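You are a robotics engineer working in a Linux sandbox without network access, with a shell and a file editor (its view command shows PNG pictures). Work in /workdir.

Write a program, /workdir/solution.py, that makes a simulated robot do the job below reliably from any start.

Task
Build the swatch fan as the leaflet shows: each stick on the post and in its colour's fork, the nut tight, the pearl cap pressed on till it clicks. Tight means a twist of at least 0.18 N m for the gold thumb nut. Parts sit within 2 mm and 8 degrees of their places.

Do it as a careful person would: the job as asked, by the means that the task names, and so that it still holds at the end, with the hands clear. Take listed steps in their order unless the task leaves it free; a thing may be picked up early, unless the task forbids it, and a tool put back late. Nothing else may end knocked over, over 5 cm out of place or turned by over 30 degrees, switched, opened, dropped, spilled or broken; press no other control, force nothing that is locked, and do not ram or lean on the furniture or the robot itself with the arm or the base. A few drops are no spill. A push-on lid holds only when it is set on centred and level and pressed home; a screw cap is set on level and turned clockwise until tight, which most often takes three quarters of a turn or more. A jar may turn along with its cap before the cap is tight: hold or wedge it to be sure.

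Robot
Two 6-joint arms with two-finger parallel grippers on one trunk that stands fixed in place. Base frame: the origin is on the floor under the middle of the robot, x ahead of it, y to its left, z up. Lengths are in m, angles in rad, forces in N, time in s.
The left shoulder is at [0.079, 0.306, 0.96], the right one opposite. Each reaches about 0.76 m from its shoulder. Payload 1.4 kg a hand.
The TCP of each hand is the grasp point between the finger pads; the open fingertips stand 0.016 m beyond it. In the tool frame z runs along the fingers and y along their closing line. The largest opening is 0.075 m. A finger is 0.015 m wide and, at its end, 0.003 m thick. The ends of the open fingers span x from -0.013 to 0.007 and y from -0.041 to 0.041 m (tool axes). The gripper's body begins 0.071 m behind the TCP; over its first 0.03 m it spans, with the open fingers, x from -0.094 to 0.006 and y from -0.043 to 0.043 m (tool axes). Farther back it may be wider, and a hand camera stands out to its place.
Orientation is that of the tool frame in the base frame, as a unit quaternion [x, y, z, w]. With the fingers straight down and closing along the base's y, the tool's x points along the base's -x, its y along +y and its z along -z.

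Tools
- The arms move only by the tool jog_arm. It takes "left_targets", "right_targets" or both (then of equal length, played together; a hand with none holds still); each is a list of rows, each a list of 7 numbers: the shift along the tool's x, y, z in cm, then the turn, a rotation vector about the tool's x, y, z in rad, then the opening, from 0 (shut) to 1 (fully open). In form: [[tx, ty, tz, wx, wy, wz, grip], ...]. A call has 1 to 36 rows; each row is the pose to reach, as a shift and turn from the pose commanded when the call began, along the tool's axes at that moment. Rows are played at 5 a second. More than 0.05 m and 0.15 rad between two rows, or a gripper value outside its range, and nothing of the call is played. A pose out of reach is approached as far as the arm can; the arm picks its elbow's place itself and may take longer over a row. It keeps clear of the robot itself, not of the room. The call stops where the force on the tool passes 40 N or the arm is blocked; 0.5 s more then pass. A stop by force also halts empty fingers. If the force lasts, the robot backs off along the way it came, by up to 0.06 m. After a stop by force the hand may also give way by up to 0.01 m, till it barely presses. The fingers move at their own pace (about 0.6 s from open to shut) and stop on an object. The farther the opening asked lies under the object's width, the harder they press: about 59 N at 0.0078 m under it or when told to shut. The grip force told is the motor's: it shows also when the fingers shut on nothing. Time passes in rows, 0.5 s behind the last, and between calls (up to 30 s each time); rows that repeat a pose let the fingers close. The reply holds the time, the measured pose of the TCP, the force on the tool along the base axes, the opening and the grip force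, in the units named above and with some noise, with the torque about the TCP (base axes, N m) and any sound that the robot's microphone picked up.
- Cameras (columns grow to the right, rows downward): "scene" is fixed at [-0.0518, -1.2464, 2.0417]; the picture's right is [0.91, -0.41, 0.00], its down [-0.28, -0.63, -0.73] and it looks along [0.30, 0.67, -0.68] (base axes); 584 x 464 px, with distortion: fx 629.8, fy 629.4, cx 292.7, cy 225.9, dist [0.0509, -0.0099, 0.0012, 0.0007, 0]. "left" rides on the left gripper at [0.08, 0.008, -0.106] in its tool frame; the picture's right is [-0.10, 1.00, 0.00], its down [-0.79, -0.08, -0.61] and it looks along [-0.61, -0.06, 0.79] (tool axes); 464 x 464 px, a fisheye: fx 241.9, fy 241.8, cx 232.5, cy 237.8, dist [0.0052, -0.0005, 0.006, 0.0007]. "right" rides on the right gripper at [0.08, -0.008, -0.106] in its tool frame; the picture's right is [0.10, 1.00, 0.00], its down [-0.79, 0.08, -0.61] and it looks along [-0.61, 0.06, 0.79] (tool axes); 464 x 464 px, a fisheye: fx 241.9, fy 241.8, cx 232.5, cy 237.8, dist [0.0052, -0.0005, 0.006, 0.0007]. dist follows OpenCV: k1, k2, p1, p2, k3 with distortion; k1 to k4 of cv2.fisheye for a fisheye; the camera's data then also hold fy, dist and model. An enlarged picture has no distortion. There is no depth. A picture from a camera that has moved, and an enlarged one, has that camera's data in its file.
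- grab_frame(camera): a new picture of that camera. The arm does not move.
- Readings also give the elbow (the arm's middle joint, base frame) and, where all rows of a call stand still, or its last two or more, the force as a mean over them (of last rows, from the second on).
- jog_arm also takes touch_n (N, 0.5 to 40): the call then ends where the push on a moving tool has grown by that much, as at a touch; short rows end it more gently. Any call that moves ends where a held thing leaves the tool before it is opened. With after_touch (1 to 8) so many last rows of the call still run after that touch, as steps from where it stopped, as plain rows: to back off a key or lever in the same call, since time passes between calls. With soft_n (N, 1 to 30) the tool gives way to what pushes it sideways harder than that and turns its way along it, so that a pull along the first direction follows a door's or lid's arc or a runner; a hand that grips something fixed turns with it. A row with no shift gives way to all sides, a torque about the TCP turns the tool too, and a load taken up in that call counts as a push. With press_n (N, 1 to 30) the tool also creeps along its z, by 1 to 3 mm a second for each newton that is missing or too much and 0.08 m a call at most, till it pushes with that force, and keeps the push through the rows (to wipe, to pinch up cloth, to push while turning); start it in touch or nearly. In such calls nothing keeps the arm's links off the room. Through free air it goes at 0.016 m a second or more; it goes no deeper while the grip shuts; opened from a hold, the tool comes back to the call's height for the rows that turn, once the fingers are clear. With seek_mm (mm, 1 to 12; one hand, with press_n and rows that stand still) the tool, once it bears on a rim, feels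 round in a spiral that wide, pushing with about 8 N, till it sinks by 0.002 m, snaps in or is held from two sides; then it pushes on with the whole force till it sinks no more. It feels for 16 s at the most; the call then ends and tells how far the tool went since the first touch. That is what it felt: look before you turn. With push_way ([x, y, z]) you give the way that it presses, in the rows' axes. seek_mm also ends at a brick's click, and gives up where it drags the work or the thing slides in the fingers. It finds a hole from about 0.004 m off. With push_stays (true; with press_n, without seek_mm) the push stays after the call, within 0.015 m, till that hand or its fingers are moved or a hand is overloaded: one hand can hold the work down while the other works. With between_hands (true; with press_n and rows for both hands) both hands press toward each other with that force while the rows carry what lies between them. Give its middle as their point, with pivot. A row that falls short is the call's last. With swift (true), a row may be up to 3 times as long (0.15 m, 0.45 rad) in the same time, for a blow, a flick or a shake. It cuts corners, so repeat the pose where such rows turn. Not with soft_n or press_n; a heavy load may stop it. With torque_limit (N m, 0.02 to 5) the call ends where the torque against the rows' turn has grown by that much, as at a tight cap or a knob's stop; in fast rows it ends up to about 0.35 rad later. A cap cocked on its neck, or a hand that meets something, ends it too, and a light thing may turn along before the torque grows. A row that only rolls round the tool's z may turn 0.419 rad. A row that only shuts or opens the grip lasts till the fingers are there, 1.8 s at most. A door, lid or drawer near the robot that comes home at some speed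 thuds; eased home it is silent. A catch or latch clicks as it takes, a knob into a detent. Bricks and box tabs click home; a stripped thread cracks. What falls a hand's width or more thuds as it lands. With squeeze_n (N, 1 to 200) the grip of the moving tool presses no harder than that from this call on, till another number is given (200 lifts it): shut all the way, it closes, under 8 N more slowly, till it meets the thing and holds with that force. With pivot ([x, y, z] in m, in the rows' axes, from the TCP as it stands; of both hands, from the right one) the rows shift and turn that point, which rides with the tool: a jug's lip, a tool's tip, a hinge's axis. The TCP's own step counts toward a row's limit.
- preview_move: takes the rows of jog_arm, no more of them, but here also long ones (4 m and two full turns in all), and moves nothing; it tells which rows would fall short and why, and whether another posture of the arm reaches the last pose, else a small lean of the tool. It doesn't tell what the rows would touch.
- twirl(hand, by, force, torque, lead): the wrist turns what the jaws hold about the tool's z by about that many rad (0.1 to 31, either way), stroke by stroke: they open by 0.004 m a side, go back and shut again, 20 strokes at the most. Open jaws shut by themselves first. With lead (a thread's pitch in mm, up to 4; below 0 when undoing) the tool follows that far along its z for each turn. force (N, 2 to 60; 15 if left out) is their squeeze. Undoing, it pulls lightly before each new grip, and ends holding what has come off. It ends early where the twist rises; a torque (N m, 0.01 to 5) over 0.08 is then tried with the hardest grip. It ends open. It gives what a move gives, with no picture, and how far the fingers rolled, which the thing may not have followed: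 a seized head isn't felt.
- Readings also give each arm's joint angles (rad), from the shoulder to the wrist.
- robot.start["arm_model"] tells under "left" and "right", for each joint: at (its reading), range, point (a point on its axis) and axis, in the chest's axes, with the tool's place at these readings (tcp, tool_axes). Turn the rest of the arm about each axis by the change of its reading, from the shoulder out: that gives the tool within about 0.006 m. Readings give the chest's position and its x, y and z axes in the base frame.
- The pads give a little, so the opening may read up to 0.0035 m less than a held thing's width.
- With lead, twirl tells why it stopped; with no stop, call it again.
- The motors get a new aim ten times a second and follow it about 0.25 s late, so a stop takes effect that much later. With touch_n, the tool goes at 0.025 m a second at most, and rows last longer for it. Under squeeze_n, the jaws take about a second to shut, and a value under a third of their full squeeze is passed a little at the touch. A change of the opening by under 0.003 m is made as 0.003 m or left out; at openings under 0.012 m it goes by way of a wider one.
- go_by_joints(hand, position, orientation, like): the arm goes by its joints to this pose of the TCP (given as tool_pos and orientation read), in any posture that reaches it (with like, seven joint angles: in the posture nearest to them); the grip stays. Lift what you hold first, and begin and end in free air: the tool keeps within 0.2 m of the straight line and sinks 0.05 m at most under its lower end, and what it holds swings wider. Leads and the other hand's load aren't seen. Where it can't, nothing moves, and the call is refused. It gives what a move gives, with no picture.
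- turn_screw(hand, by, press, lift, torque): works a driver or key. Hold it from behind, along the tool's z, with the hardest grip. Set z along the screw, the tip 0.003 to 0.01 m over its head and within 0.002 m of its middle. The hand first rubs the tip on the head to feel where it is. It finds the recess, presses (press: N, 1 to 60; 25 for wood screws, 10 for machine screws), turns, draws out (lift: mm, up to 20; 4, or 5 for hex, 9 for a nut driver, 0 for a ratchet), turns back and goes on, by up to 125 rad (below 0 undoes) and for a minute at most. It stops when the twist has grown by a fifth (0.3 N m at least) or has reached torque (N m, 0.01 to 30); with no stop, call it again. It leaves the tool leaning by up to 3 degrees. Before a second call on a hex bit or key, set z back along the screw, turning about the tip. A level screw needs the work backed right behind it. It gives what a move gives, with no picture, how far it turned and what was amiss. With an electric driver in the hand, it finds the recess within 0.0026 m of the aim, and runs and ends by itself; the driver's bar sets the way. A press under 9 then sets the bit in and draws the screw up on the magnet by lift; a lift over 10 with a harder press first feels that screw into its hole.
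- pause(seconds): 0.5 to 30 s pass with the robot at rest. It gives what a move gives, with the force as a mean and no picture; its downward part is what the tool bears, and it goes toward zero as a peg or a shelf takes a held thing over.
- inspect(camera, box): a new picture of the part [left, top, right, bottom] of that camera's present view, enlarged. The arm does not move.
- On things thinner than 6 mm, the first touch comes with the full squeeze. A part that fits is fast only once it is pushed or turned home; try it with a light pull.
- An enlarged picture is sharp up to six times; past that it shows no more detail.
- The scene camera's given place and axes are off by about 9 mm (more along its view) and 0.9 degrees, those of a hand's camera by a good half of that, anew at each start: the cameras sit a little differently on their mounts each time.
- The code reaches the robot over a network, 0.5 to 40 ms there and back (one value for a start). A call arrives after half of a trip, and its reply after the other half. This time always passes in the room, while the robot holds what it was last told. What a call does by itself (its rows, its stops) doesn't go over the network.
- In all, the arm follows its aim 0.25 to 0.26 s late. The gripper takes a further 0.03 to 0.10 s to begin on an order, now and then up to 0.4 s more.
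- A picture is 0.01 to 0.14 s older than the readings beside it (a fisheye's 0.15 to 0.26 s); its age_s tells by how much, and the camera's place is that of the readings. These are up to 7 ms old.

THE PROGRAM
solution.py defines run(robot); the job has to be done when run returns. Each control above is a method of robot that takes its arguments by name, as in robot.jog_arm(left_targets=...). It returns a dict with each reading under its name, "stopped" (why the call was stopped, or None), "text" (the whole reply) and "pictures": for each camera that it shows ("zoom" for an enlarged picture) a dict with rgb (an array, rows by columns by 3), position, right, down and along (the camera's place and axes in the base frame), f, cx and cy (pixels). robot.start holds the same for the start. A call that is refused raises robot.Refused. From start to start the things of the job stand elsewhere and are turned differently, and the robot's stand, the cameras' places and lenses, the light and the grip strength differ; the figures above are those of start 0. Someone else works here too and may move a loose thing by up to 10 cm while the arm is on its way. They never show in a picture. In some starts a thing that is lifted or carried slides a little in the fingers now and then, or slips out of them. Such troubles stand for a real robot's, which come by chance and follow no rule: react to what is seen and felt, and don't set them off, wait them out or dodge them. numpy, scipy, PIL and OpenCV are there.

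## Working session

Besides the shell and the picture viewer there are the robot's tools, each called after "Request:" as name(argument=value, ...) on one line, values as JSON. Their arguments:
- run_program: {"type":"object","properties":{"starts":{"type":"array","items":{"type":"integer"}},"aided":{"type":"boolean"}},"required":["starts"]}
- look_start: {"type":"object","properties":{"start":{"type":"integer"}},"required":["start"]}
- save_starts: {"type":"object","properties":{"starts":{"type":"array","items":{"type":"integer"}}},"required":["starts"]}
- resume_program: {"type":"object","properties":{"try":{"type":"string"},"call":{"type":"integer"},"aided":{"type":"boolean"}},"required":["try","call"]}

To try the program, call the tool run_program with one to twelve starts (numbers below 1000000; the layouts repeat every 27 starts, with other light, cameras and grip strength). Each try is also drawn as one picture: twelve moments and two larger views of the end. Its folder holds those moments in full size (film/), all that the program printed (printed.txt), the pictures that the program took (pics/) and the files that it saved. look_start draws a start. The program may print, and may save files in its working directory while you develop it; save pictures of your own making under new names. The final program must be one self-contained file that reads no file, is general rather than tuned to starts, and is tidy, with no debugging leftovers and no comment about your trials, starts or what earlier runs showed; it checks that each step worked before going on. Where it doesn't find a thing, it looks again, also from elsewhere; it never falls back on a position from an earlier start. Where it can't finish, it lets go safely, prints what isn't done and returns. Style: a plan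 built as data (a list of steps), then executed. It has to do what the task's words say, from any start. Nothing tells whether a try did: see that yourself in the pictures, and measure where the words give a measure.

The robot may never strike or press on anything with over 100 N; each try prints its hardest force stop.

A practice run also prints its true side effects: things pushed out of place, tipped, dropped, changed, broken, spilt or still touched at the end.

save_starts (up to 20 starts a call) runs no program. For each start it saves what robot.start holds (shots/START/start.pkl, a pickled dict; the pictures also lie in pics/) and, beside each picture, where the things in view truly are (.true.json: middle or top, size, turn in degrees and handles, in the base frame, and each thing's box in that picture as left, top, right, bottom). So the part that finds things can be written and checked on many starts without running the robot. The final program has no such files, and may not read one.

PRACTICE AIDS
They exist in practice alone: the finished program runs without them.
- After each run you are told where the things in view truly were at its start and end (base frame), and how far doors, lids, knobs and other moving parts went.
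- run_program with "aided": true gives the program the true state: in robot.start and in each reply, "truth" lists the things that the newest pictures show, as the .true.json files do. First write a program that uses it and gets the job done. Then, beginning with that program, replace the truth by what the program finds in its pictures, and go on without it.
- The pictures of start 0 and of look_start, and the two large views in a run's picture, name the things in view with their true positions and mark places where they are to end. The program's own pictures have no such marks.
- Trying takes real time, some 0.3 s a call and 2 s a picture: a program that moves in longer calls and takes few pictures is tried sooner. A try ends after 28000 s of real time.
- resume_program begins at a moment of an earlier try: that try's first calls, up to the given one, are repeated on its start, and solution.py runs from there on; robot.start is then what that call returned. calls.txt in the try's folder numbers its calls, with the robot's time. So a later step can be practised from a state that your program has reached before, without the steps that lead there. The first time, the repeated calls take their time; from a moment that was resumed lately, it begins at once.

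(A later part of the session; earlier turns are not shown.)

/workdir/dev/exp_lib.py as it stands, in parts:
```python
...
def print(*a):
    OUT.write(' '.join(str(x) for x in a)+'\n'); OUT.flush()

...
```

```bash
cd /workdir; cat src/60_job.py
```

```text
# ---------------------------------------------------------------- the job

PITCHES = np.arange(12, 37, 4) * DEG
TILTS = np.arange(-30, 46, 5) * DEG
UPRIGHT = 7 * DEG
TIGHT = 0.24
Load = namedtuple("Load", "arm place opening")


def stick_grip(pitch):
    """The tool's pose on a stick, in the stick's frame."""
    height = TIP * np.cos(pitch) + 7 * MM * np.sin(pitch) - 5.2 * MM
    return downward(np.stack([61 * MM - height * np.tan(pitch), 0 * height, height], -1), 0 * pitch, pitch)


def part_grip(part, pose, yaw, pitch):
    """The tool's pose on a turned part, the fingertips just clear of what it lies on."""
    grips = downward((0, 0, 0), yaw, pitch)
    aside = np.where(np.abs(pitch) > DEG, 2 * MM, 0)
    clear = pose[2, 3] - carry(pose, part.hull)[:, 2].min() - 1.5 * MM
    bite = np.minimum(part.bite, (clear - 5 * MM * np.abs(np.sin(pitch))) / np.cos(pitch))
    middle = np.stack([aside, 0 * aside, TIP - bite], -1)
    grips[..., :3, 3] = pose[:3, 3] - np.einsum("...ij,...j->...i", grips[..., :3, :3], middle)
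    return grips


def viewpoints(arm, target, yaws, pitches, distances, room=0.05):
    """The tool poses within reach from which the camera has the target in clear view, and their settings."""
    settings = grid(yaws, np.multiply(pitches, DEG), distances)
    sight = arm.mount[:3, 3] + np.outer(settings[:, 2], [-0.2, 0, 0.98])
    poses = downward(target, settings[:, 0], settings[:, 1]) @ frame(np.eye(3), -sight)
    fine = (arm.room(poses) > room) & (poses[:, 2, 3] > TRAVEL)
    return poses[fine], settings[fine]


def nearest_first(arm, poses):
    return poses[np.argsort(gap(arm.pose, poses) ** 2 @ [30, 30, 100, 1, 1, 1])] if len(poses) else poses


def gripped(pose):
    """A stick's pose in the hand after the fingers have closed and lined it up."""
    along = unit(pose[:3, 0] * [1, 0, 1])
    axes = np.array([along, [0, 1, 0], np.cross(along, [0, 1, 0])]).T
    return frame(axes, carry(pose, STICK_HELD) * [1, 0, 1]) @ shift(*-STICK_HELD)


def resting(view, fit):
    """A stick's pose from afar.  Depth is uncertain there, so a level one is taken to lie on its rails."""
    middle = carry(fit.pose, STICK_MIDDLE)
    if abs(middle[2] - ON_RAILS + 4 * MM) > 10 * MM or tilt_of(fit.pose) > 5 * DEG:
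        return fit.pose
    return turn("z", yaw_of(fit.pose), view.at_height(middle, ON_RAILS)) @ shift(*-STICK_MIDDLE)


class Job:
    def __init__(self, robot):
        self.robot = robot
        self.arms = [Arm(robot, "left"), Arm(robot, "right")]
        self.calibration = Calibration(self.arms)
        self.stand = None
        self.stand_key = 0
        self.laid = 0
        self.sticks = {}
        self.parts = {}
        self.surveys = []
        self.front = None
        self.obstacles = None
        self.load = None
        self.again = False
        self.dice = np.random.default_rng(0)

    def use(self, arm):
        """Gets the other arm out of this one's way."""
        for other in self.arms:
            if other is not arm:
                other.park()
        return arm

    def whims(self, count):
        """Small costs by chance, with which a step that has failed is done in another way."""
        return 0.3 * self.again * self.dice.random(count)

    # ------------------------------------------------------------ looking

    def survey(self, arm, number=0):
        """A picture from high over the table; each number looks from elsewhere."""
        x, y, yaw, pitch = ((0.42, 0.24, -8, 20), (0.42, 0.1, -30, 20), (0.36, 0.36, 10, 12),
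                            (0.47, 0.25, 0, 32), (0.33, 0.12, -20, 5))[number]
        if abs(y) < 0.2:
            self.use(arm)
        arm.travel(downward((x, y * arm.sign, TABLE + 0.205), yaw * DEG * arm.sign, pitch * DEG),
                   FULL_OPENING if arm.opening else None)
        return arm.look()

    def learn_hands(self):
        """Finds out where each camera sits on its hand, from the fingertips."""
        for arm in self.arms:
            best = None
            for yaw, pitch in ((20, 0), (-25, -5), (50, 5), (0, 15)):
                arm.travel(downward((0.3, 0.38 * arm.sign, TABLE + 0.19), yaw * DEG * arm.sign, pitch * DEG),
                           FULL_OPENING)
                view = arm.look(carry(arm.pose, (7 * MM, 0, 6 * MM)), 0.125)
                model = finger_model(view.width)
                pose = search(view, model, view.tool, nudges(span(14, 1.4), span(14, 1.4)), 1.2 * MM, False)[0]
                fit = refine([view], model, pose, spread(5, 5, 0.5, 0.5), 2 * MM, view.tool, False)
                note('fingers', arm.side, fit.support, untwist(inv(view.tool) @ fit.pose) * [1e3, 1e3, 1e3, 57, 57, 57])
                if best is None or fit.support > best[1].support:
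                    best = view, fit
                if fit.support > 0.93:
                    break
            view, fit = best
            if fit.support < 0.7:
                raise Trouble(f"the {arm.side} camera does not show the fingertips")
            arm.mount = inv(fit.pose) @ view.camera @ inv(view.aside)
            doubt = inv(fit.information + np.diag(spread(5, 5, 0.5, 0.5) ** -2)) + np.diag(spread(0.3, 0.3, 0, 0) ** 2)
            arm.mount_weight = np.linalg.cholesky(inv(doubt)).T
            self.surveys.append(self.survey(arm))
            self.surveys[-1].balance()

    def seek_stand(self, slack, views=()):
        """Looks for the stand all over the table."""
        def pictures():
            yield from views
            for number in (1, 0, 3, 4, 2):
                for arm in self.arms:
                    yield self.survey(arm, number)

        for view in pictures():
            fit = find_stand(view, self.laid, slack, [] if self.stand is None else [self.stand[:2, 3]])
            if fit:
                self.saw_stand(view, fit)
                return
        raise Trouble("the stand is nowhere to be seen")

    def saw_stand(self, view, fit, steady=False):
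        """Takes in a sighting of the stand; unless it is known to be steady, it may have moved."""
        key = ("stand", self.stand_key)
        if not steady:
            self.stand_key += 1
            key = ("stand", self.stand_key)
        self.calibration.add(view, fit, key, TABLE)
        self.stand = fit.pose

    def look_at_stand(self, arm):
        """Finds the stand afresh."""
        middle = self.stand[:3, 3]
        yaws = arm.chain.bearing(middle) + span(60, 20) * DEG
        for pose in nearest_first(arm, viewpoints(arm, middle, yaws, range(0, 41, 10), [0.23, 0.27, 0.31])[0])[:1]:
            self.use(arm).travel(pose)
        self.seek_stand((4, 1), [arm.look()])

    def calibrate(self):
        """Shows each arm the stand from several postures."""
        self.seek_stand((15, 3), self.surveys)
        for arm in self.arms:
            self.use(arm)
            middle = np.r_[self.stand[:2, 3], TABLE]
            yaws = arm.chain.bearing(middle) + span(100, 20) * DEG
            poses = viewpoints(arm, middle, yaws, range(-10, 41, 10), [0.24, 0.28, 0.33], 0.15)[0]
            backs = carry(poses, [(-0.1, 0, -0.08)])[:, 0]
            poses = poses[(poses[:, 2, 3] > TRAVEL + 25 * MM) & (backs[:, 0] < middle[0] + 0.07)]
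            if not len(poses):
                raise Trouble(f"the {arm.side} arm cannot get a view of the stand")
            joints = arm.solve(poses)[0]
            chosen = [norm(joints - arm.joints).argmin()]
            while len(chosen) < 7:
                chosen.append(norm((joints[:, None] - joints[chosen]) * [2, 2, 2, 2, 2, 1]).min(1).argmax())
            done = 0
            for index in chosen[:1] + sorted(chosen[1:]):
                arm.travel(poses[index])
                view = arm.look()
                self.surveys.append(view)
                expected = self.calibration.places[("stand", self.stand_key)]
                fit = fit_stand(view, expected, 0, 12, slack=(8, 2)) if done > 1 else None
                if not fit or not is_stand(fit, 0):
                    fit = find_stand(view, 0, (15, 3), [expected[:2, 3]])
                if fit:
                    off = untwist(inv(expected) @ fit.pose)
                    note('cal', arm.side, round(fit.support, 2), fit.count, off * [1e3, 1e3, 1e3, 57, 57, 57])
                    self.saw_stand(view, fit, norm(off[:2]) < (12 if done > 1 else 45) * MM and abs(off[5]) < 9 * DEG)
                    self.calibration.solve()
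                    done += 1
            if done < 3:
                raise Trouble(f"the {arm.side} camera does not show the stand")
        self.stand = self.calibration.places[("stand", self.stand_key)]
        note('errors', [np.degrees(a.errors[:6]).round(1) for a in self.arms], [a.errors[6:10] for a in self.arms], self.stand[:3, 3])

    def find_sticks(self):
        """Notes where the sticks lie, and what else is in the stand's way."""
        for number in range(10):
            found = find_stick(self.surveys[:2], number)
            if found:
                self.sticks[number] = resting(*found)
        self.front = table_front(self.surveys)
        self.obstacles = clutter(self.surveys, self.stand, self.front, 0)
        note('front', self.front)
        note('sticks', {k: (carry(p, [.057, 0, 0]).round(4).tolist(), round(yaw_of(p) / DEG)) for k, p in self.sticks.items()})

    def seek_stick(self, number, views=()):
        """Looks for a stick all over the table."""
        def pictures():
            yield from views
            last = self.sticks.get(number)
            for survey in range(5):
                for arm in self.arms if last is None or last[1, 3] > 0 else self.arms[::-1]:
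                    yield self.survey(self.use(arm), survey)

        for view in pictures():
            found = find_stick([view], number)
            if found:
                self.sticks[number] = resting(*found)
                return
        raise Trouble(f"the {NAMES[number]} stick is nowhere to be seen")

    # ------------------------------------------------------------ the stand

    def free_place(self, arms):
        """The place, near to these arms, to which the stand can slide without touching anything."""
        now = self.stand[:2, 3]
        places = grid(np.arange(max(self.front + STAND_RADIUS + 5 * MM, 0.385), 0.6, 0.006), span(0.18, 0.006))
        things = np.vstack([self.obstacles, [[9, 9]]])
        clear = cKDTree(things).query(now + np.linspace(0.2, 1, 9)[:, None, None] * (places - now))[0]
        cost = np.max([norm(places - arm.chain.points[0, :2]) for arm in arms], 0) + 0.1 * norm(places - now)
        cost += 3 * np.maximum(STAND_RADIUS + 28 * MM - clear[-1], 0)
        cost += 10 * np.maximum(STAND_RADIUS + 12 * MM - clear.min(0), 0)
        return places[cost.argmin()]

    def stick_options(self, number):
        """The arms and pitches with which this stick can be picked up, and the room that they leave."""
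        options = []
        for arm in self.arms:
            grips = self.sticks[number] @ stick_grip(PITCHES)
            room = np.minimum(arm.room(grips), arm.room(raised(grips, 55 * MM)) + 0.03)
            options += [(arm, pitch, left) for pitch, left in zip(PITCHES, room) if left > 0.04]
        return options

    @staticmethod
    def laying_room(arm, number, grip, stands):
        grips = stands @ seat(number) @ grip
        return np.minimum(arm.room(grips), arm.room(raised(grips, (68 - 2 * number) * MM)) + 0.03)

    def best_option(self, number, stands):
        """For each pose of the stand: the merit of the best way to lay this stick, and that way."""
        options = self.stick_options(number)
        if not options:
            raise Trouble(f"the {NAMES[number]} stick is out of reach")
        merits = np.array([np.minimum(self.laying_room(arm, number, stick_grip(pitch), stands), 0.3)
                           + min(room, 0.15) - 0.15 - 0.15 * (pitch - PITCHES[0]) for arm, pitch, room in options])
        return merits.max(0), [options[i][:2] for i in merits.argmax(0)]

    def face_stand(self, numbers):
        """Slides and turns the stand so that the arms reach the forks of these sticks."""
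        numbers = [number for number in numbers if number >= self.laid]
        for number in numbers:
            if number not in self.sticks:
                self.seek_stick(number)
        place = self.free_place(self.arms)
        if norm(place - self.stand[:2, 3]) < 20 * MM:
            place = self.stand[:2, 3]
        turns = span(175, 7) * DEG
        stands = turn("z", yaw_of(self.stand) + turns, (*place, TABLE))
        merits = np.minimum.accumulate([self.best_option(number, stands)[0] for number in numbers])
        merit = next((row for row in merits[::-1] if row.max() > 0.03), merits[0])
        merit = ndimage.minimum_filter1d(merit, 3, mode="wrap") + merit - 0.02 * np.abs(turns)
        note('face', place, round(yaw_of(stands[merit.argmax()]) / DEG), merits[:, merit.argmax()])
        self.move_stand(stands[merit.argmax()])

    def move_stand(self, goal):
        """Takes the stand by its post and slides it to the goal."""
        for _ in range(7):
            way = gap(self.stand, goal)
            note('stand off', way[:2] * 1e3, round(way[5] / DEG))
            if norm(way[:2]) < 12 * MM and abs(way[5]) < 6 * DEG:
                return
            height = TABLE + COLLAR_TOP + STICK_THICK * self.laid + 5 * MM
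            tries = grid(span(110, 10) * DEG, np.arange(0, 36, 7) * DEG, np.linspace(0, 1, 7))
            best = None
            for arm in self.arms:
                yaw, pitch, part = arm.chain.bearing(self.stand[:3, 3]) + tries[:, 0], tries[:, 1], tries[:, 2]
                lift = np.outer(TIP * np.cos(pitch) + 7 * MM * np.sin(pitch), [0, 0, 1])
                ends = [downward(np.r_[self.stand[:2, 3] + t * way[:2], height] + lift, yaw + t * part * way[5], pitch)
                        for t in np.linspace(0, 1, 5)]
                room = np.min([arm.room(pose) for pose in ends[::2] + [raised(pose, 60 * MM) for pose in ends]], 0)
                roll = arm.solve(ends[-1])[0][:, 5] - arm.solve(ends[0])[0][:, 5]
                merit = part * abs(way[5]) + np.minimum(room, 0.2) - 0.3 * pitch - self.whims(len(tries))
                merit[(room < 0.04) | (np.abs(roll) > part * abs(way[5]) + 1)] = -np.inf
                if best is None or merit.max() > best[0]:
                    best = merit.max(), arm, ends[0][merit.argmax()], ends[-1][merit.argmax()], part[merit.argmax()]
            merit, arm, start, end, part = best
            if not np.isfinite(merit):
                raise Trouble("the stand is out of reach")
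            self.use(arm).travel(raised(start, 65 * MM), 50 * MM)
            view = arm.look()
            fit = fit_stand(view, self.stand, self.laid, 12)
            if not is_stand(fit, self.laid) or norm(gap(self.stand, fit.pose)[:2]) > 12 * MM:
                self.look_at_stand(arm)
                continue
            start[:3, 3] += gap(self.stand, fit.pose)[:3]
            self.saw_stand(view, fit)
            arm.settle(start)
            arm.grip(0)
            if arm.width > 2 * MM:
                self.carry_stand(arm, end[:3, 3] - start[:3, 3], part * way[5])
            arm.grip(45 * MM)
            self.look_at_stand(arm)
        raise Trouble("the stand does not go where it should")

    def carry_stand(self, arm, way, angle):
        """Lifts the stand just clear of the table, shifts and turns it, and sets it down."""
        start, unloaded = arm.pose, arm.aimed
        way = np.r_[way[:2], 0]
        try:
            arm.insist(start[:3, 3] + (0, 0, 7 * MM))
            note('lift', gap(start, arm.aimed)[:3] * 1e3, gap(start, arm.pose)[:3] * 1e3)
            count = int(max(norm(way) / 0.012, abs(angle) / 0.1)) + 1
            parts = np.arange(1, count + 1) / count
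            path = arm.follow(turn("z", parts * angle, arm.aimed[:3, 3] + np.outer(parts, way)) @ frame(unloaded[:3, :3]))
            arm.go(path + path[-1:])
            arm.insist(start[:3, 3] + way + (0, 0, 6 * MM))
        finally:
            moved = gap(start, arm.pose)
            self.stand = turn("z", yaw_of(self.stand) + moved[5], self.stand[:3, 3] + (*moved[:2], 0))
            arm.move(frame(arm.aimed[:3, :3], unloaded[:3, 3] + (*moved[:2], 0)), step=4 * MM)

    # ------------------------------------------------------------ the sticks

    def pick_stick(self, number):
        """Picks the stick up; returns the arm that holds it and its pose in the hand."""
        if number not in self.sticks:
            self.seek_stick(number)
        for _ in range(5):
            merit, option = self.best_option(number, self.stand[None])
            if merit[0] < 0:
                self.face_stand(range(number, 5 if number < 5 else 10))
                continue
            (arm, pitch), known = option[0], self.sticks[number]
            under = self.stand if norm(gap(self.stand, known)[:2]) < 15 * MM else None
            opening, least = (32 * MM, 0.66) if under is None else (20 * MM, 0.5)
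            self.use(arm).travel(raised(known @ stick_grip(pitch), 45 * MM), opening)
            view = arm.look()
            fit = fit_stick(view, number, known, 8, (3, 1), under)
            note('hover', number, arm.side, round(pitch / DEG), round(fit.support, 2), untwist(inv(known) @ fit.pose) * [1e3, 1e3, 1e3, 57, 57, 57], 'z', fit.pose[2, 3])
            if not (is_stick(fit, least) and has_colour(view, number, fit.pose)):
                self.seek_stick(number, [view])
                continue
            self.sticks[number] = fit.pose
            if under is None and abs(fit.pose[2, 3] - ON_RAILS) < 7 * MM and tilt_of(fit.pose) < 2.5 * DEG:
                self.calibration.add(view, fit, len(self.calibration.sightings), ON_RAILS)
            for _ in range(3):
                arm.settle(fit.pose @ stick_grip(pitch))
                view = arm.look()
                fit = fit_stick(view, number, fit.pose, 3, (1, 0.5), under)
                off = carry(inv(fit.pose), view.tool[:3, 3]) - stick_grip(pitch)[:3, 3]
                note('  at grip', round(fit.support, 2), off * 1e3, 'z', fit.pose[2, 3])
                if not is_stick(fit, least) or (np.abs(off) < np.array([2.5, 2, 1.5]) * MM).all():
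                    break
            if not is_stick(fit, least):
                arm.rise()
                continue
            arm.grip(0)
            if abs(arm.width - STICK_WIDE + MM) < 3 * MM:
                self.load = Load(arm, arm.aimed, opening)
                del self.sticks[number]
                arm.move(raised(arm.aimed, 15 * MM), step=6 * MM)
                return arm, gripped(inv(view.tool) @ fit.pose)
            note('  width', arm.width)
            arm.grip(opening)
            arm.rise()
        raise Trouble(f"the {NAMES[number]} stick could not be picked up")

    def see_both(self, arm, number, held, reach):
        """One picture of the held stick and the stand.  Returns the stick's pose in the hand and from its seat."""
        if arm.width < 6 * MM:
            raise Trouble(f"the {NAMES[number]} stick slipped out of the fingers")
        view = arm.look()
        stick = follow_stick(view, number, view.tool @ held, self.stand)
        stand = fit_stand(view, self.stand, self.laid, reach, stick.pose)
        if not is_stand(stand, self.laid):
            stand = find_stand(view, self.laid, (1.5, 0.3), [self.stand[:2, 3]], stick.pose)
        note('    see', round(stick.support, 2), stick.count, stand and round(stand.support, 2), stand and stand.count, 'hand', untwist(inv(view.tool @ held) @ stick.pose) * [1e3, 1e3, 1e3, 57, 57, 57], 'stand', stand and untwist(inv(self.stand) @ stand.pose) * [1e3, 1e3, 1e3, 57, 57, 57])
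        if stick.support < 0.35:
            raise Trouble(f"the {NAMES[number]} stick is not seen in the hand")
        if not stand or (not reach and norm(gap(self.stand, stand.pose)[:3]) > 8 * MM):
            raise Trouble("the stand is not where it was")
        self.stand = stand.pose
        if stick.support > 0.6:
            held = held @ twist(untwist(inv(view.tool @ held) @ stick.pose) * [1, 1, 1, 0, 1, 1])
        return held, inv(stand.pose @ seat(number)) @ view.tool @ held

    def lay_stick(self, number):
        """Threads the stick on the post and lowers it into its fork, looking before each narrow place."""
        arm, held = self.pick_stick(number)
        pin, sleeve = np.array([PIN_TOP, SLEEVE_TOP]) - COLLAR_TOP - STICK_THICK * number

        def tool(height):
            return self.stand @ raised(seat(number), height) @ inv(held)

        for _ in range(3):
            arm.travel(tool(pin + 14 * MM))
            held, lying = self.see_both(arm, number, held, 8)
            if norm(lying[:2, 3]) < 15 * MM:
                break
        stages = [(pin + 4 * MM, 1.8 * MM), (max(sleeve, PRONG) + 3 * MM, 0.8 * MM)]
        stages += [(sleeve - 6 * MM, 3 * MM)] * int(sleeve > PRONG + 12 * MM)
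        stages += [(PRONG + 2.5 * MM, 1.0 * MM)] * int(sleeve > PRONG + 4 * MM)
        stages += [(-1.5 * MM, 2 * MM)]
        stage = tries = setbacks = 0
        for _ in range(24):
            height, tolerance = stages[stage]
            if stage == 2 and not tries:
                arm.rub(tool(sleeve - 2.5 * MM), (4 if self.again else 2.5) * MM * (self.stand @ seat(number))[:3, 0])
            (arm.settle if height > 0 else arm.ease)(tool(height), step=6 * MM)
            held, lying = self.see_both(arm, number, held, 0)
            ring, fork = carry(lying, STICK_BEARS) - STICK_BEARS - (0, 0, max(height, 0))
            note('  stage', round(height * 1e3, 1), 'ring', ring * 1e3, 'fork', fork * 1e3, 'F', arm.reply[arm.side + '_ft_force'])
            tries += 1
            if stage > 1 and max(ring[2], fork[2]) > (3 + 0.3 * setbacks) * MM:
                stage, tries, setbacks = stage - 1, 0, setbacks + 1
            elif tries > 2 or max(norm(ring[:2]), abs(fork[1])) < tolerance:
                stage, tries = stage + 1, 0
                if stage == len(stages):
                    break
        else:
            raise Trouble(f"the {NAMES[number]} stick does not go down into its fork")
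        arm.move(tool(0.5 * MM), 17 * MM)
        self.load = None
        arm.move(raised(arm.aimed, 20 * MM), step=8 * MM)
        self.check_stick(arm, number)

    def check_stick(self, arm, number):
        """Looks at the laid stick from aside, whence a ring that has caught on the sleeve shows."""
        place, views = self.stand @ seat(number), []
        for side in (55, -55, 80, -80, 40, -40, 0):
            yaw = yaw_of(place) + side * DEG
            views += list(viewpoints(arm, place[:3, 3], [yaw], [30, 20, 40, 10], [0.18, 0.2, 0.23])[0][:1])
        for pose in (views + [arm.aimed])[:4]:
            arm.travel(pose)
            view = arm.look()
            stand = fit_stand(view, self.stand, self.laid, 8, place)
            if not is_stand(stand, self.laid):
                stand = find_stand(view, self.laid, (1.5, 0.3), [self.stand[:2, 3]], place)
            if not stand:
                continue
            self.stand, place = stand.pose, stand.pose @ seat(number)
            stick = follow_stick(view, number, place, stand.pose)
            off = carry(stick.pose, STICK_BEARS) - carry(place, STICK_BEARS)
            ring, fork = norm(np.cross(off, unit(view.eye - carry(place, STICK_BEARS))))
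            note('laid', number, round(stick.support, 2), stick.count, round(stand.support, 2), has_colour(view, number, stick.pose), ring * 1e3, fork * 1e3, norm(off) * 1e3, 'az', round(wrap(yaw_of(pose) + np.pi - yaw_of(place)) / DEG), 180 - round(tilt_of(pose) / DEG), 't', arm.reply['time'])
            if stick.support > 0.5 and has_colour(view, number, stick.pose):
                self.sticks[number] = stick.pose
                if ring < 1.6 * MM and fork < 2.6 * MM and norm(off).max() < 8 * MM:
                    self.saw_stand(view, stand)
                    self.calibration.solve(2)
                    self.laid += 1
                    return
        self.sticks.setdefault(number, place)
        raise Trouble(f"the {NAMES[number]} stick is not seen to lie in its fork")
```

```bash
cd /workdir; cat /tmp/r1.txt; ps aux | grep rec.py | head -3; cat dev/lib.py; cat dev/rec.py; cat tools/truth.py tools/mp.py
```

```text
agent     7788  0.0  0.0   4320  2604 ?        S    16:50   0:00 grep rec.py
import glob,pickle,json,sys,time,os
exec(compile(''.join(open(f).read() for f in sorted(glob.glob('/workdir/src/[1-8]*.py'))),'all','exec'))
np.set_printoptions(precision=3,suppress=True,linewidth=200)
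class Fake:
    def __init__(s,start): s.start=start
def overlay(view,model,pose,scale=2,masked=True,im=None,col=(0,255,0)):
    if im is None: im=cv2.resize(np.clip(view.image,0,255).astype(np.uint8),None,fx=scale,fy=scale,interpolation=cv2.INTER_CUBIC)
    E=visible_edges(view,model,pose,masked)
    for p in view.pixels(carry(pose,E[:,:3])): cv2.circle(im,tuple(np.round(((p+.5)*scale-.5)*8).astype(int)),6,col,-1,cv2.LINE_AA,3)
    return im
def show(ims,cols=3,name='/workdir/m.png'):
    h=max(i.shape[0] for i in ims); w=max(i.shape[1] for i in ims); ims=[np.pad(i,((0,h-i.shape[0]),(0,w-i.shape[1]),(0,0))) for i in ims]
    while len(ims)%cols: ims.append(0*ims[0])
    cv2.imwrite(name,np.vstack([np.hstack(ims[i:i+cols]) for i in range(0,len(ims),cols)])[:,:,::-1])
def label(im,t): cv2.putText(im,str(t),(3,14),0,.5,(255,255,0),1,cv2.LINE_AA); return im
def note(*a): print(*a)
class Done(BaseException): pass
class Replay:
    """Answers calls from a recorded run, in order; raises Done at the given call or where the calls differ."""
    class Refused(Exception): pass
    def __init__(s,run,until=10**9):
        s.log=pickle.load(open(f'/workdir/runs/{run}/log.pkl','rb')); s.start=s.log[0][2]; s.i=0; s.until=until
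    def __getattr__(s,name):
        def call(**kw):
            s.i+=1
            if s.i>s.until or s.i>=len(s.log) or s.log[s.i][0]!=name: raise Done(f'{s.i} {name}')
            if 'refused' in s.log[s.i][2]: raise s.Refused(s.log[s.i][2]['refused'])
            return s.log[s.i][2]
        return call
def replay(name,until=10**9,quiet=True,own=True):
    """Runs the run's own solution.py on its log; returns its namespace and the frames' locals at the stop."""
    src=open(f'/workdir/runs/{name}/solution.py').read().split('# ---- dev tail')[0]; ns={'note':(lambda *a:None) if quiet else print,'__name__':'sol'}
    if own: exec(compile(src,'sol','exec'),ns)
    else: ns=globals(); ns['note']=(lambda *a:None) if quiet else print
    try: ns['run'](Replay(name,until))
    except BaseException as e:
        tb=e.__traceback__; loc={}
        if not isinstance(e,Done): import traceback; traceback.print_exc()
        while tb: loc[tb.tb_frame.f_code.co_name]=dict(tb.tb_frame.f_locals); tb=tb.tb_next
        return ns,loc
    return ns,{}
class _Un(pickle.Unpickler):
    def persistent_load(s,n): return None if n=='_robot' else globals()[n]
    def find_class(s,m,n): return globals()[n] if n in ('Sighting','Load','Fit') else super().find_class(m,n)
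def snap(path): return _Un(open(glob.glob('/workdir/runs/'+path)[0],'rb')).load()[0]
def views_of(run,arm):
    """All pictures of that arm in a run, as Views under the arm's calibration: {picture number: (view, truth)}"""
    out={}; n=-1
    for name,kw,r in pickle.load(open(f'/workdir/runs/{run}/log.pkl','rb')):
        if arm.side+'_tool_pos' in r: arm.take(r)
        if r.get('pictures'):
            n+=1
            if kw.get('camera')==arm.side: out[n]=(View(list(r['pictures'].values())[0],arm),{t['name']:t for t in r.get('truth',[])})
    return out
class Run:
    def __init__(s,name):
        s.name=name; s.log=pickle.load(open(f'/workdir/runs/{name}/log.pkl','rb')); s.rec=pickle.load(open(f'/workdir/runs/{name}/rec.pkl','rb')); s.arms={k:Arm(Fake(s.log[0][2]),k) for k in('left','right')}
        s.picno={}; n=-1
        for i,e in enumerate(s.log):
            if e[2].get('pictures'): n+=1; s.picno[i]=n
    def un(s,x):
        import copy
        if isinstance(x,dict) and 'view' in x:
            a=copy.copy(s.arms[x['side']]); i=x['view']; j=i
            while x['side']+'_tool_pos' not in s.log[j][2] or (j>0 and s.log[j][0] in('grab_frame','inspect')): j-=1
            while j>0 and s.log[j][0]=='jog_arm' and x['side']+'_targets' not in s.log[j][1]: j-=1
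            a.take(s.log[j][2]); a.errors,a.mount,a.gain=x['errors'],x['mount'],x['gain']
            v=View(list(s.log[i][2]['pictures'].values())[0],a); v.truth={t['name']:t for t in s.log[i][2].get('truth',[])}; v.tag=f'{s.name[9:]}:{s.picno[i]}'; return v
        if isinstance(x,dict) and 'part' in x: return globals()[x['part']]
        if isinstance(x,dict) and 'fit' in x: return Fit(*x['fit'])
        if isinstance(x,list): return [s.un(y) for y in x]
        return x
    def calls(s,fn,caller=None):
        for e in s.rec:
            if e['fn']==fn and (caller is None or e['caller'] in caller.split()): yield e
def runs(pat='024'): return [d.split('/')[-2] for d in sorted(glob.glob(f'/workdir/runs/{pat}*/rec.pkl'))]
def pmap(f,xs):
    import multiprocessing as mp
    cv2.setNumThreads(1)
    with mp.Pool(2) as p: return p.map(f,xs,1)
MD=np.array([1e3,1e3,1e3,57.3,57.3,57.3])
"""rec.py RUN...: replays a run with its own code and records the vision calls."""
from lib import *
import copy
def record(name):
    src=open(f'/workdir/runs/{name}/solution.py').read().split('# ---- dev tail')[0]; ns={'note':lambda *a:None,'__name__':'sol'}
    exec(compile(src,'sol','exec'),ns); R=Replay(name); out=[]; depth=[0]
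    init=ns['View'].__init__
    def vinit(s,p,a): init(s,p,a); s.call=R.i
    ns['View'].__init__=vinit
    def pack(x):
        if isinstance(x,ns['View']): a=x.arm; return {'view':x.call,'side':a.side,'errors':a.errors.copy(),'mount':a.mount.copy(),'gain':a.gain.copy()}
        if isinstance(x,ns['Part']): return {'part':[k for k in('COVER','NUT','CAP') if ns[k] is x][0]}
        if isinstance(x,ns['Fit']): return {'fit':tuple(x)}
        if isinstance(x,(list,tuple)): return [pack(y) for y in x]
        if isinstance(x,np.ndarray): return x.copy()
        return x if isinstance(x,(int,float,str,type(None),np.floating,np.bool_,np.integer)) else None
    def wrapf(k):
        f=ns[k]
        def g(*a,**kw):
            fr=sys._getframe(1); e=None
            if not depth[0]:
                e=dict(fn=k,caller=fr.f_code.co_name,caller2=fr.f_back.f_code.co_name,args=pack(a),kw=kw,loc={q:pack(v) for q,v in fr.f_locals.items() if q in('held','number','reach','done','count')})
                j=fr.f_locals.get('self')
                if j is not None: e.update(stand=pack(j.stand),laid=j.laid)
            depth[0]+=1
            try: r=f(*a,**kw)
            finally: depth[0]-=1
            if e: e['res']=pack(r); out.append(e)
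            return r
        ns[k]=g
    for k in('follow_stick','fit_stand','fit_stick','find_stand','find_stick','fit_part','find_part','round_spots','footing','clutter','quality'): wrapf(k)
    try: ns['run'](R)
    except Done as e: print('stopped at',e)
    pickle.dump(out,open(f'/workdir/runs/{name}/rec.pkl','wb')); print(name,len(out),R.i,len(R.log))
for n in sys.argv[1:]: record(n)
import sys,pickle,numpy as np
run,word=sys.argv[1:3]; a,b=(int(sys.argv[3]),int(sys.argv[4])) if len(sys.argv)>4 else (0,10**9)
L=pickle.load(open(f'/workdir/runs/{run}/log.pkl','rb')); n=-1; last=None
for i,(nm,kw,r) in enumerate(L):
    if r.get('pictures'): n+=1
    for t in r.get('truth',[]):
        if word in t['name'] and a<=i<=b and r.get('pictures'):
            s=(np.round(np.array(t['centre'])*1e3,1).tolist(),{k:v for k,v in t.items() if k in('tilt','turn','yaw','turn_deg')})
            if s!=last: print(f'[{i}/{n}]',t['name'],*s)
            last=s
import sys,pickle,numpy as np,cv2
# mp.py COLS SIZE RUN:n RUN:n ...  (RUN like 024_35)
cols=int(sys.argv[1]); size=int(sys.argv[2]); ims=[]; C={}
for a in sys.argv[3:]:
    run,ns=a.split(':'); r,s=run.split('_')
    if run not in C: C[run]=[e for e in pickle.load(open(f'/workdir/runs/{r}_start{s}/log.pkl','rb')) if e[2].get('pictures')]
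    for n in ns.split(','):
        im=list(C[run][int(n)][2]['pictures'].values())[0]['rgb']; im=cv2.resize(im,(size,size),interpolation=cv2.INTER_CUBIC if size>len(im) else cv2.INTER_AREA)
        cv2.putText(im,f'{s}:{n}',(3,14),0,.5,(255,255,0)); ims.append(im)
while len(ims)%cols: ims.append(0*ims[0])
cv2.imwrite('/workdir/m.png',np.vstack([np.hstack(ims[i:i+cols]) for i in range(0,len(ims),cols)])[:,:,::-1])
```

```bash
cd /workdir; awk '/DONE put on the hub cover/{f=1} f' runs/027_start54/out.txt | cut -c1-200 | head -90
```

```text
[438/153] DONE put on the hub cover
[441/155]   spot thumb nut [ 440.  -344.   752.5] 0.9299 0.8969 True
[445/157]   measured thumb nut [ 435.15 -342.68  751.49] tilt [2, 1] [np.float64(0.87), np.float64(0.93)]
[445/157]   grip right yaw 0 pitch 0 cost 1 footing [0.42] headroom 0.07399
[447/158]   at part 0.953 [ -1.61   1.88 -32.44] depth -0.3092
[449/159]   at part 0.961 [-1.35 -0.33 -0.71] depth 0.4275
[450/159]   width 0.0246
[452/160]     held 0.9286 [ 2.11  0.15 17.11] [-0.01  0.01 -1.  ] was [ 1.38  0.   13.21]
[455/161]     held 0.8906 [ 2.18  0.16 17.3 ] [-0.01  0.01 -1.  ] was [ 2.11  0.15 17.11]
[456/162]     stand 0.9 [401.5  -42.46 741.19] -85.62
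[458/163]     stand 0.92 [401.14 -41.65 741.32] -85.73
[459/164]     held 0.883 [ 2.22  0.09 17.09] [-0.01  0.01 -1.  ] was [ 2.25  0.15 17.2 ]
[460/164]   touch [-2.84  0.12 76.3 ]
[462/165]     stand 0.91 [401.64 -42.37 741.4 ] -85.75
[463/166]     held 0.9212 [ 2.14  0.18 17.47] [-0.01  0.01 -1.  ] was [ 2.    0.12 17.46]
[464/166]   feel 0 0 [0. 0. 0.] [ 1.06  1.94 76.  ] [-0.7, 0.4, 2.3]
[465/166]   feel 0 1 [-0.26  0.24  0.  ] [ 1.17  1.63 76.04] [0.6, 0.7, 3.3]
[466/166]   feel 0 2 [ 0.04 -0.49  0.  ] [ 0.83  0.75 75.98] [-0.6, 0.5, 2.4]
[467/166]   feel 0 3 [0.37 0.48 0.  ] [ 0.6   0.89 75.98] [0.2, -0.8, 2.3]
[468/166]   feel 0 4 [-0.69 -0.12  0.  ] [ 0.46  0.4  75.84] [-0.3, -0.9, 2.1]
[470/167]     stand 0.91 [401.67 -41.74 741.47] -85.72
[471/168]     held 0.8982 [ 2.14  0.16 17.36] [-0.01  0.01 -1.  ] was [ 2.11  0.18 17.52]
[472/168]   feel 1 0 [ 0. -0.  0.] [-0.08 -0.29 75.9 ] [1.2, 0.1, 3.1]
[473/168]   feel 1 1 [-0.13  0.48  0.  ] [-0.3   0.17 75.94] [0.7, 0.3, 2.3]
[474/168]   feel 1 2 [-0.32 -0.62  0.  ] [-0.09 -0.03 75.84] [-0.2, 0.1, 2.8]
[475/168]   feel 1 3 [0.81 0.29 0.  ] [ 0.29 -0.04 75.85] [0.8, -0.2, 2.5]
[476/168]   feel 1 4 [-0.92  0.38  0.  ] [-0.2   1.12 76.29] [1.4, 0.6, 2.3]
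[478/169]     stand 0.91 [402.41 -42.32 741.1 ] -85.81
[479/170]     held 0.9275 [ 2.14  0.29 17.59] [-0.01  0.01 -1.  ] was [ 2.06  0.17 17.49]
[480/170]   feel 2 0 [ 0. -0.  0.] [-0.32  0.73 76.15] [0.3, 0.2, 2.6]
[481/170]   feel 2 1 [0.18 0.58 0.  ] [-0.18  0.74 75.98] [-2.0, -0.9, 2.3]
[482/170]   feel 2 2 [-0.74 -0.43  0.  ] [-0.09  0.42 76.08] [-0.1, 0.0, 2.0]
[483/170]   feel 2 3 [ 1.03 -0.22  0.  ] [ 0.15  0.16 76.29] [0.5, -0.3, 2.5]
[484/170]   feel 2 4 [-0.7   0.99  0.  ] [ 0.08  0.29 76.31] [-1.1, -0.1, 0.7]
[486/171]     stand 0.92 [401.52 -42.24 741.3 ] -85.76
[487/172]     held 0.8817 [ 2.21  0.02 17.45] [-0.01  0.01 -1.  ] was [ 2.17  0.29 17.55]
[488/172]   touch [-3.31  0.4  75.92]
[490/173]     stand 0.92 [401.34 -41.87 741.13] -85.72
[491/174]     held 0.9263 [ 2.21 -0.07 17.23] [-0.01  0.01 -1.  ] was [ 2.2   0.02 17.48]
[492/174]   feel 4 0 [-0. -0.  0.] [ 1.22  0.65 76.5 ] [0.2, 0.4, 2.7]
[493/174]   feel 4 1 [0.78 0.1  0.  ] [ 1.26  0.85 76.58] [0.7, 0.0, 1.9]
[494/174]   feel 4 2 [-0.91  0.63  0.  ] [ 1.14  0.48 76.52] [0.2, 0.9, 2.5]
[495/174]   feel 4 3 [ 0.3  -1.32  0.  ] [ 1.13  0.32 76.35] [-0.2, 0.8, 2.4]
[496/174]   feel 4 4 [0.78 1.36 0.  ] [ 0.53  0.63 76.5 ] [0.2, 0.8, 3.4]
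[498/175]     stand 0.92 [401.33 -42.31 741.2 ] -85.75
[499/176]     held 0.9501 [ 2.12 -0.03 17.22] [-0.01  0.   -1.  ] was [ 2.09 -0.05 17.42]
[500/176]   feel 5 0 [-0. -0.  0.] [ 0.69  1.41 76.35] [0.5, 0.4, 2.0]
[501/176]   feel 5 1 [ 0.78 -0.36  0.  ] [ 1.1   1.05 76.42] [-0.8, 0.1, 2.0]
[502/176]   feel 5 2 [-0.47  1.12  0.  ] [ 0.88  1.27 76.43] [-0.8, -0.1, 2.5]
[503/176]   feel 5 3 [-0.5 -1.4  0. ] [ 0.77  0.29 76.6 ] [-0.9, -0.1, 1.5]
[504/176]   feel 5 4 [1.52 0.8  0.  ] [ 0.85  0.69 76.47] [-0.1, -1.0, 2.6]
[506/177]     stand 0.91 [401.65 -41.71 741.24] -85.69
[507/178]     held 0.9296 [ 2.28  0.09 17.38] [-0.01  0.01 -1.  ] was [ 2.02 -0.02 17.38]
[508/178]   feel 6 0 [-0.  0.  0.] [ 0.45  0.89 76.23] [-1.2, -0.5, 2.4]
[509/178]   feel 6 1 [ 0.5  -0.78  0.  ] [ 1.02  0.15 76.3 ] [-1.2, 0.8, 1.9]
[510/178]   feel 6 2 [0.22 1.29 0.  ] [ 0.79  0.28 76.3 ] [-1.4, -1.2, 1.4]
[511/178]   feel 6 3 [-1.27 -0.98  0.  ] [ 0.59  0.65 76.42] [-0.3, -0.1, 1.9]
[512/178]   feel 6 4 [ 1.85 -0.15  0.  ] [ 1.22  0.11 76.27] [0.1, 0.5, 2.5]
[512/178] TROUBLE the thumb nut does not go onto the pin
[522/180]     stand 0.89 [400.79 -40.55 740.77] -85.83
[523/181]   on post thumb nut 0.1696 height 61.26 [ 0.35  0.69 60.31] 0.04688
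[526/183]   spot thumb nut [ 442.  -344.   752.5] 0.9526 0.8858 True
[530/185]   measured thumb nut [ 437.29 -342.57  752.93] tilt [2, 2] [np.float64(0.87), np.float64(0.83)]
[530/185]   grip right yaw -98 pitch 0 cost 1.126 footing [0.44] headroom 0.07543
[532/186]   at part 0.873 [ -4.36   1.91 -32.78] depth -1.574
[534/187]   at part 0.8204 [-1.26  0.28 -0.14] depth -1.139
[535/187]   width 0.0246
[537/188]     held 0.8582 [-0.58  0.16 14.18] [-0.01  0.01 -1.  ] was [ 0.08  0.   12.64]
[540/189]     held 0.8769 [-0.24  0.15 13.48] [ 0.    0.01 -1.  ] was [ 0.34  0.04 12.81]
[541/190]     stand 0.89 [401.06 -41.33 741.23] -85.57
[543/191]     stand 0.89 [400.92 -41.85 741.64] -85.69
[544/192]     held 0.8625 [-0.33 -0.03 13.61] [ 0.    0.01 -1.  ] was [ 0.25  0.09 12.74]
[545/192]   touch [-3.86 -0.12 77.6 ]
[547/193]     stand 0.92 [401.96 -42.46 741.1 ] -85.75
[548/194]     held 0.8769 [-0.71  0.15 14.21] [ 0.01  0.01 -1.  ] was [-0.84  0.04 14.35]
[549/194]   feel 0 0 [0. 0. 0.] [ 0.63  1.64 76.75] [0.3, 0.7, 2.6]
[550/194]   feel 0 1 [-0.26  0.24  0.  ] [ 0.29  1.59 76.87] [-0.5, 0.2, 1.1]
[551/194]   feel 0 2 [ 0.04 -0.49  0.  ] [ 0.23  1.01 76.79] [0.0, -0.7, 1.6]
[552/194]   feel 0 3 [0.37 0.48 0.  ] [ 0.63  0.82 76.8 ] [-0.2, 0.0, 3.3]
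[553/194]   feel 0 4 [-0.69 -0.12  0.  ] [ 0.73  0.1  76.81] [-0.1, 0.8, 3.1]
[555/195]     stand 0.92 [401.56 -42.09 741.24] -85.74
[556/196]     held 0.8602 [-0.77  0.25 14.46] [-0.    0.01 -1.  ] was [-0.81  0.16 14.36]
[557/196]   feel 1 0 [ 0. -0.  0.] [ 2.16  1.12 76.84] [0.5, 1.6, 3.0]
[558/196]   feel 1 1 [-0.13  0.48  0.  ] [ 1.24  1.26 76.88] [-0.4, 0.3, 2.1]
[559/196]   feel 1 2 [-0.32 -0.62  0.  ] [ 1.47  0.71 76.61] [-0.2, 0.2, 1.5]
[560/196]   feel 1 3 [0.81 0.29 0.  ] [ 1.72  0.59 76.75] [-0.2, 0.5, 1.7]
[561/196]   feel 1 4 [-0.92  0.38  0.  ] [ 1.18  0.73 76.58] [0.5, 0.1, 2.2]
[563/197]     stand 0.89 [401.74 -42.1  741.26] -85.76
[564/198]     held 0.8789 [-0.48 -0.04 14.16] [ 0.    0.01 -1.  ] was [-0.73  0.24 14.4 ]
[565/198]   feel 2 0 [ 0. -0.  0.] [ 0.33  0.65 76.39] [-1.1, -0.1, 0.9]
```

```bash
cd /workdir; python tools/truth.py 027_start54 nut 440 800 | head -70; python tools/truth.py 027_start54 stand 440 800 | head; python - <<'E'
import pickle
L=pickle.load(open('/workdir/runs/027_start54/log.pkl','rb'))
print(L[463][2]['truth'])
E
```

```text
[440/154] gold thumb nut [445.0, -337.0, 754.0] {'yaw': 62.0, 'tilt': 0}
[440/154] nut and stick board [533.0, -353.0, 750.0] {'yaw': -88.0, 'tilt': 0}
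[441/155] gold thumb nut [445.0, -337.0, 754.0] {'yaw': 62.0, 'tilt': 0}
[441/155] nut and stick board [533.0, -353.0, 750.0] {'yaw': -88.0, 'tilt': 0}
[443/156] gold thumb nut [445.0, -337.0, 754.0] {'yaw': 62.0, 'tilt': 0}
[443/156] nut and stick board [533.0, -353.0, 750.0] {'yaw': -88.0, 'tilt': 0}
[445/157] gold thumb nut [445.0, -337.0, 754.0] {'yaw': 62.0, 'tilt': 0}
[445/157] nut and stick board [533.0, -353.0, 750.0] {'yaw': -88.0, 'tilt': 0}
[447/158] gold thumb nut [445.0, -337.0, 754.0] {'yaw': 62.0, 'tilt': 0}
[447/158] nut and stick board [533.0, -353.0, 750.0] {'yaw': -88.0, 'tilt': 0}
[449/159] gold thumb nut [445.0, -337.0, 754.0] {'yaw': 62.0, 'tilt': 0}
[449/159] nut and stick board [533.0, -353.0, 750.0] {'yaw': -88.0, 'tilt': 0}
[452/160] gold thumb nut [442.0, -336.0, 767.0] {'yaw': 63.0, 'tilt': 1}
[452/160] nut and stick board [533.0, -353.0, 750.0] {'yaw': -88.0, 'tilt': 0}
[455/161] gold thumb nut [405.0, -38.0, 838.0] {'yaw': 156.0, 'tilt': 1}
[458/163] gold thumb nut [402.0, -41.0, 825.0] {'yaw': 157.0, 'tilt': 2}
[462/165] gold thumb nut [406.0, -40.0, 825.0] {'yaw': 157.0, 'tilt': 2}
[470/167] gold thumb nut [406.0, -40.0, 825.0] {'yaw': 156.0, 'tilt': 2}
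[478/169] gold thumb nut [407.0, -39.0, 828.0] {'yaw': 157.0, 'tilt': 2}
[486/171] gold thumb nut [403.0, -39.0, 827.0] {'yaw': 157.0, 'tilt': 1}
[490/173] gold thumb nut [406.0, -41.0, 827.0] {'yaw': 157.0, 'tilt': 1}
[498/175] gold thumb nut [406.0, -39.0, 828.0] {'yaw': 157.0, 'tilt': 1}
[506/177] gold thumb nut [406.0, -40.0, 827.0] {'yaw': 157.0, 'tilt': 1}
[520/179] gold thumb nut [446.0, -337.0, 754.0] {'yaw': 63.0, 'tilt': 0}
[525/182] nut and stick board [533.0, -353.0, 750.0] {'yaw': -88.0, 'tilt': 0}
[526/183] gold thumb nut [446.0, -337.0, 754.0] {'yaw': 63.0, 'tilt': 0}
[526/183] nut and stick board [533.0, -353.0, 750.0] {'yaw': -88.0, 'tilt': 0}
[528/184] gold thumb nut [446.0, -337.0, 754.0] {'yaw': 63.0, 'tilt': 0}
[528/184] nut and stick board [533.0, -353.0, 750.0] {'yaw': -88.0, 'tilt': 0}
[530/185] gold thumb nut [446.0, -337.0, 754.0] {'yaw': 63.0, 'tilt': 0}
[530/185] nut and stick board [533.0, -353.0, 750.0] {'yaw': -88.0, 'tilt': 0}
[532/186] gold thumb nut [446.0, -337.0, 754.0] {'yaw': 63.0, 'tilt': 0}
[532/186] nut and stick board [533.0, -353.0, 750.0] {'yaw': -88.0, 'tilt': 0}
[534/187] gold thumb nut [446.0, -337.0, 754.0] {'yaw': 63.0, 'tilt': 0}
[534/187] nut and stick board [533.0, -353.0, 750.0] {'yaw': -88.0, 'tilt': 0}
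[537/188] gold thumb nut [446.0, -337.0, 774.0] {'yaw': 64.0, 'tilt': 1}
[537/188] nut and stick board [533.0, -353.0, 750.0] {'yaw': -88.0, 'tilt': 0}
[540/189] gold thumb nut [408.0, -37.0, 837.0] {'yaw': -105.0, 'tilt': 2}
[543/191] gold thumb nut [401.0, -39.0, 823.0] {'yaw': -105.0, 'tilt': 1}
[547/193] gold thumb nut [407.0, -38.0, 829.0] {'yaw': -105.0, 'tilt': 1}
[555/195] gold thumb nut [408.0, -40.0, 828.0] {'yaw': -105.0, 'tilt': 1}
[563/197] gold thumb nut [407.0, -39.0, 827.0] {'yaw': -105.0, 'tilt': 1}
[571/199] gold thumb nut [401.0, -41.0, 825.0] {'yaw': -104.0, 'tilt': 1}
[575/201] gold thumb nut [407.0, -38.0, 827.0] {'yaw': -104.0, 'tilt': 1}
[583/203] gold thumb nut [408.0, -39.0, 830.0] {'yaw': -104.0, 'tilt': 1}
[591/205] gold thumb nut [408.0, -39.0, 828.0] {'yaw': -104.0, 'tilt': 1}
[606/207] gold thumb nut [448.0, -338.0, 754.0] {'yaw': 64.0, 'tilt': 0}
[606/207] nut and stick board [533.0, -353.0, 750.0] {'yaw': -88.0, 'tilt': 0}
[609/208] gold thumb nut [448.0, -338.0, 754.0] {'yaw': 64.0, 'tilt': 0}
[612/210] nut and stick board [533.0, -353.0, 750.0] {'yaw': -88.0, 'tilt': 0}
[613/211] gold thumb nut [448.0, -338.0, 754.0] {'yaw': 64.0, 'tilt': 0}
[613/211] nut and stick board [533.0, -353.0, 750.0] {'yaw': -88.0, 'tilt': 0}
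[615/212] gold thumb nut [448.0, -338.0, 754.0] {'yaw': 64.0, 'tilt': 0}
[615/212] nut and stick board [533.0, -353.0, 750.0] {'yaw': -88.0, 'tilt': 0}
[617/213] gold thumb nut [448.0, -338.0, 754.0] {'yaw': 64.0, 'tilt': 0}
[617/213] nut and stick board [533.0, -353.0, 750.0] {'yaw': -88.0, 'tilt': 0}
[619/214] gold thumb nut [448.0, -338.0, 754.0] {'yaw': 64.0, 'tilt': 0}
[619/214] nut and stick board [533.0, -353.0, 750.0] {'yaw': -88.0, 'tilt': 0}
[621/215] gold thumb nut [448.0, -338.0, 754.0] {'yaw': 64.0, 'tilt': 0}
[621/215] nut and stick board [533.0, -353.0, 750.0] {'yaw': -88.0, 'tilt': 0}
[624/216] gold thumb nut [447.0, -338.0, 774.0] {'yaw': 65.0, 'tilt': 1}
[624/216] nut and stick board [533.0, -353.0, 750.0] {'yaw': -88.0, 'tilt': 0}
[627/217] gold thumb nut [408.0, -40.0, 838.0] {'yaw': 164.0, 'tilt': 1}
[630/219] gold thumb nut [401.0, -40.0, 827.0] {'yaw': 165.0, 'tilt': 1}
[634/221] gold thumb nut [407.0, -40.0, 827.0] {'yaw': 165.0, 'tilt': 1}
[642/223] gold thumb nut [408.0, -39.0, 829.0] {'yaw': 165.0, 'tilt': 1}
[650/225] gold thumb nut [407.0, -40.0, 827.0] {'yaw': 165.0, 'tilt': 1}
[658/227] gold thumb nut [402.0, -41.0, 827.0] {'yaw': 165.0, 'tilt': 1}
[662/229] gold thumb nut [407.0, -39.0, 828.0] {'yaw': 165.0, 'tilt': 1}
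[670/231] gold thumb nut [406.0, -40.0, 827.0] {'yaw': 165.0, 'tilt': 1}
[440/154] swatch fan stand [405.0, -40.0, 778.0] {'yaw': -85.0, 'tilt': 0}
[{'name': 'swatch fan stand', 'centre': [0.405, -0.04, 0.778], 'size': [0.204, 0.204, 0.076], 'yaw': -85.0, 'tilt': 0, 'foot_top_z': [0.74, 0.816]}, {'name': 'red swatch stick', 'centre': [0.392, 0.016, 0.764], 'size': [0.02, 0.134, 0.005], 'yaw': 13.0, 'tilt': 0, 'foot_top_z': [0.762, 0.767]}, {'name': 'orange swatch stick', 'centre': [0.414, 0.017, 0.766], 'size': [0.02, 0.134, 0.005], 'yaw': -9.0, 'tilt': 0, 'foot_top_z': [0.764, 0.769]}, {'name': 'yellow swatch stick', 'centre': [0.435, 0.009, 0.768], 'size': [0.02, 0.134, 0.005], 'yaw': -31.0, 'tilt': 0, 'foot_top_z': [0.766, 0.771]}, {'name': 'green swatch stick', 'centre': [0.451, -0.005, 0.77], 'size': [0.02, 0.134, 0.005], 'yaw': -53.0, 'tilt': 0, 'foot_top_z': [0.768, 0.773]}, {'name': 'teal swatch stick', 'centre': [0.461, -0.025, 0.772], 'size': [0.02, 0.134, 0.005], 'yaw': -75.0, 'tilt': 0, 'foot_top_z': [0.77, 0.775]}, {'name': 'blue swatch stick', 'centre': [0.463, -0.047, 0.774], 'size': [0.02, 0.134, 0.005], 'yaw': -96.0, 'tilt': 0, 'foot_top_z': [0.771, 0.777]}, {'name': 'purple swatch stick', 'centre': [0.456, -0.068, 0.776], 'size': [0.02, 0.134, 0.005], 'yaw': -119.0, 'tilt': 0, 'foot_top_z': [0.773, 0.779]}, {'name': 'pink swatch stick', 'centre': [0.442, -0.084, 0.778], 'size': [0.02, 0.134, 0.005], 'yaw': -140.0, 'tilt': 0, 'foot_top_z': [0.775, 0.781]}, {'name': 'white swatch stick', 'centre': [0.423, -0.094, 0.78], 'size': [0.02, 0.134, 0.005], 'yaw': -162.0, 'tilt': 0, 'foot_top_z': [0.777, 0.783]}, {'name': 'black swatch stick', 'centre': [0.401, -0.098, 0.782], 'size': [0.02, 0.134, 0.005], 'yaw': 176.0, 'tilt': 0, 'foot_top_z': [0.779, 0.785]}, {'name':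 'hub cover', 'centre': [0.406, -0.041, 0.788], 'size': [0.032, 0.032, 0.008], 'yaw': 101.0, 'tilt': 0, 'foot_top_z': [0.784, 0.792]}, {'name': 'gold thumb nut', 'centre': [0.406, -0.04, 0.825], 'size': [0.026, 0.026, 0.013], 'yaw': 157.0, 'tilt': 2, 'foot_top_z': [0.818, 0.832]}, {'name': 'pearl cap', 'centre': [0.457, -0.415, 0.757], 'size': [0.017, 0.017, 0.018], 'yaw': -88.0, 'tilt': 0, 'foot_top_z': [0.748, 0.766]}, {'name': 'door lever', 'centre': [0.089, 0.572, 1.021], 'handles': [[0.058, 0.494, 1.022]], 'moves': 'turns', 'axis': [0.0, -1.0, 0.0], 'pivot': [0.128, 0.552, 1.02], 'now': -0.0, 'shut_open': [0.0, 40.0]}, {'name': 'stick board', 'centre': [0.534, 0.182, 0.75], 'size': [0.2, 0.15, 0.02], 'yaw': -84.0, 'tilt': 0, 'foot_top_z': [0.74, 0.76]}]Exception ignored on flushing sys.stdout:
BrokenPipeError: [Errno 32] Broken pipe
```

```bash
cd /workdir; python tools/mp.py 4 400 027_54:159,161,162,163,164,165,166,168
```

```text
(no output)
```

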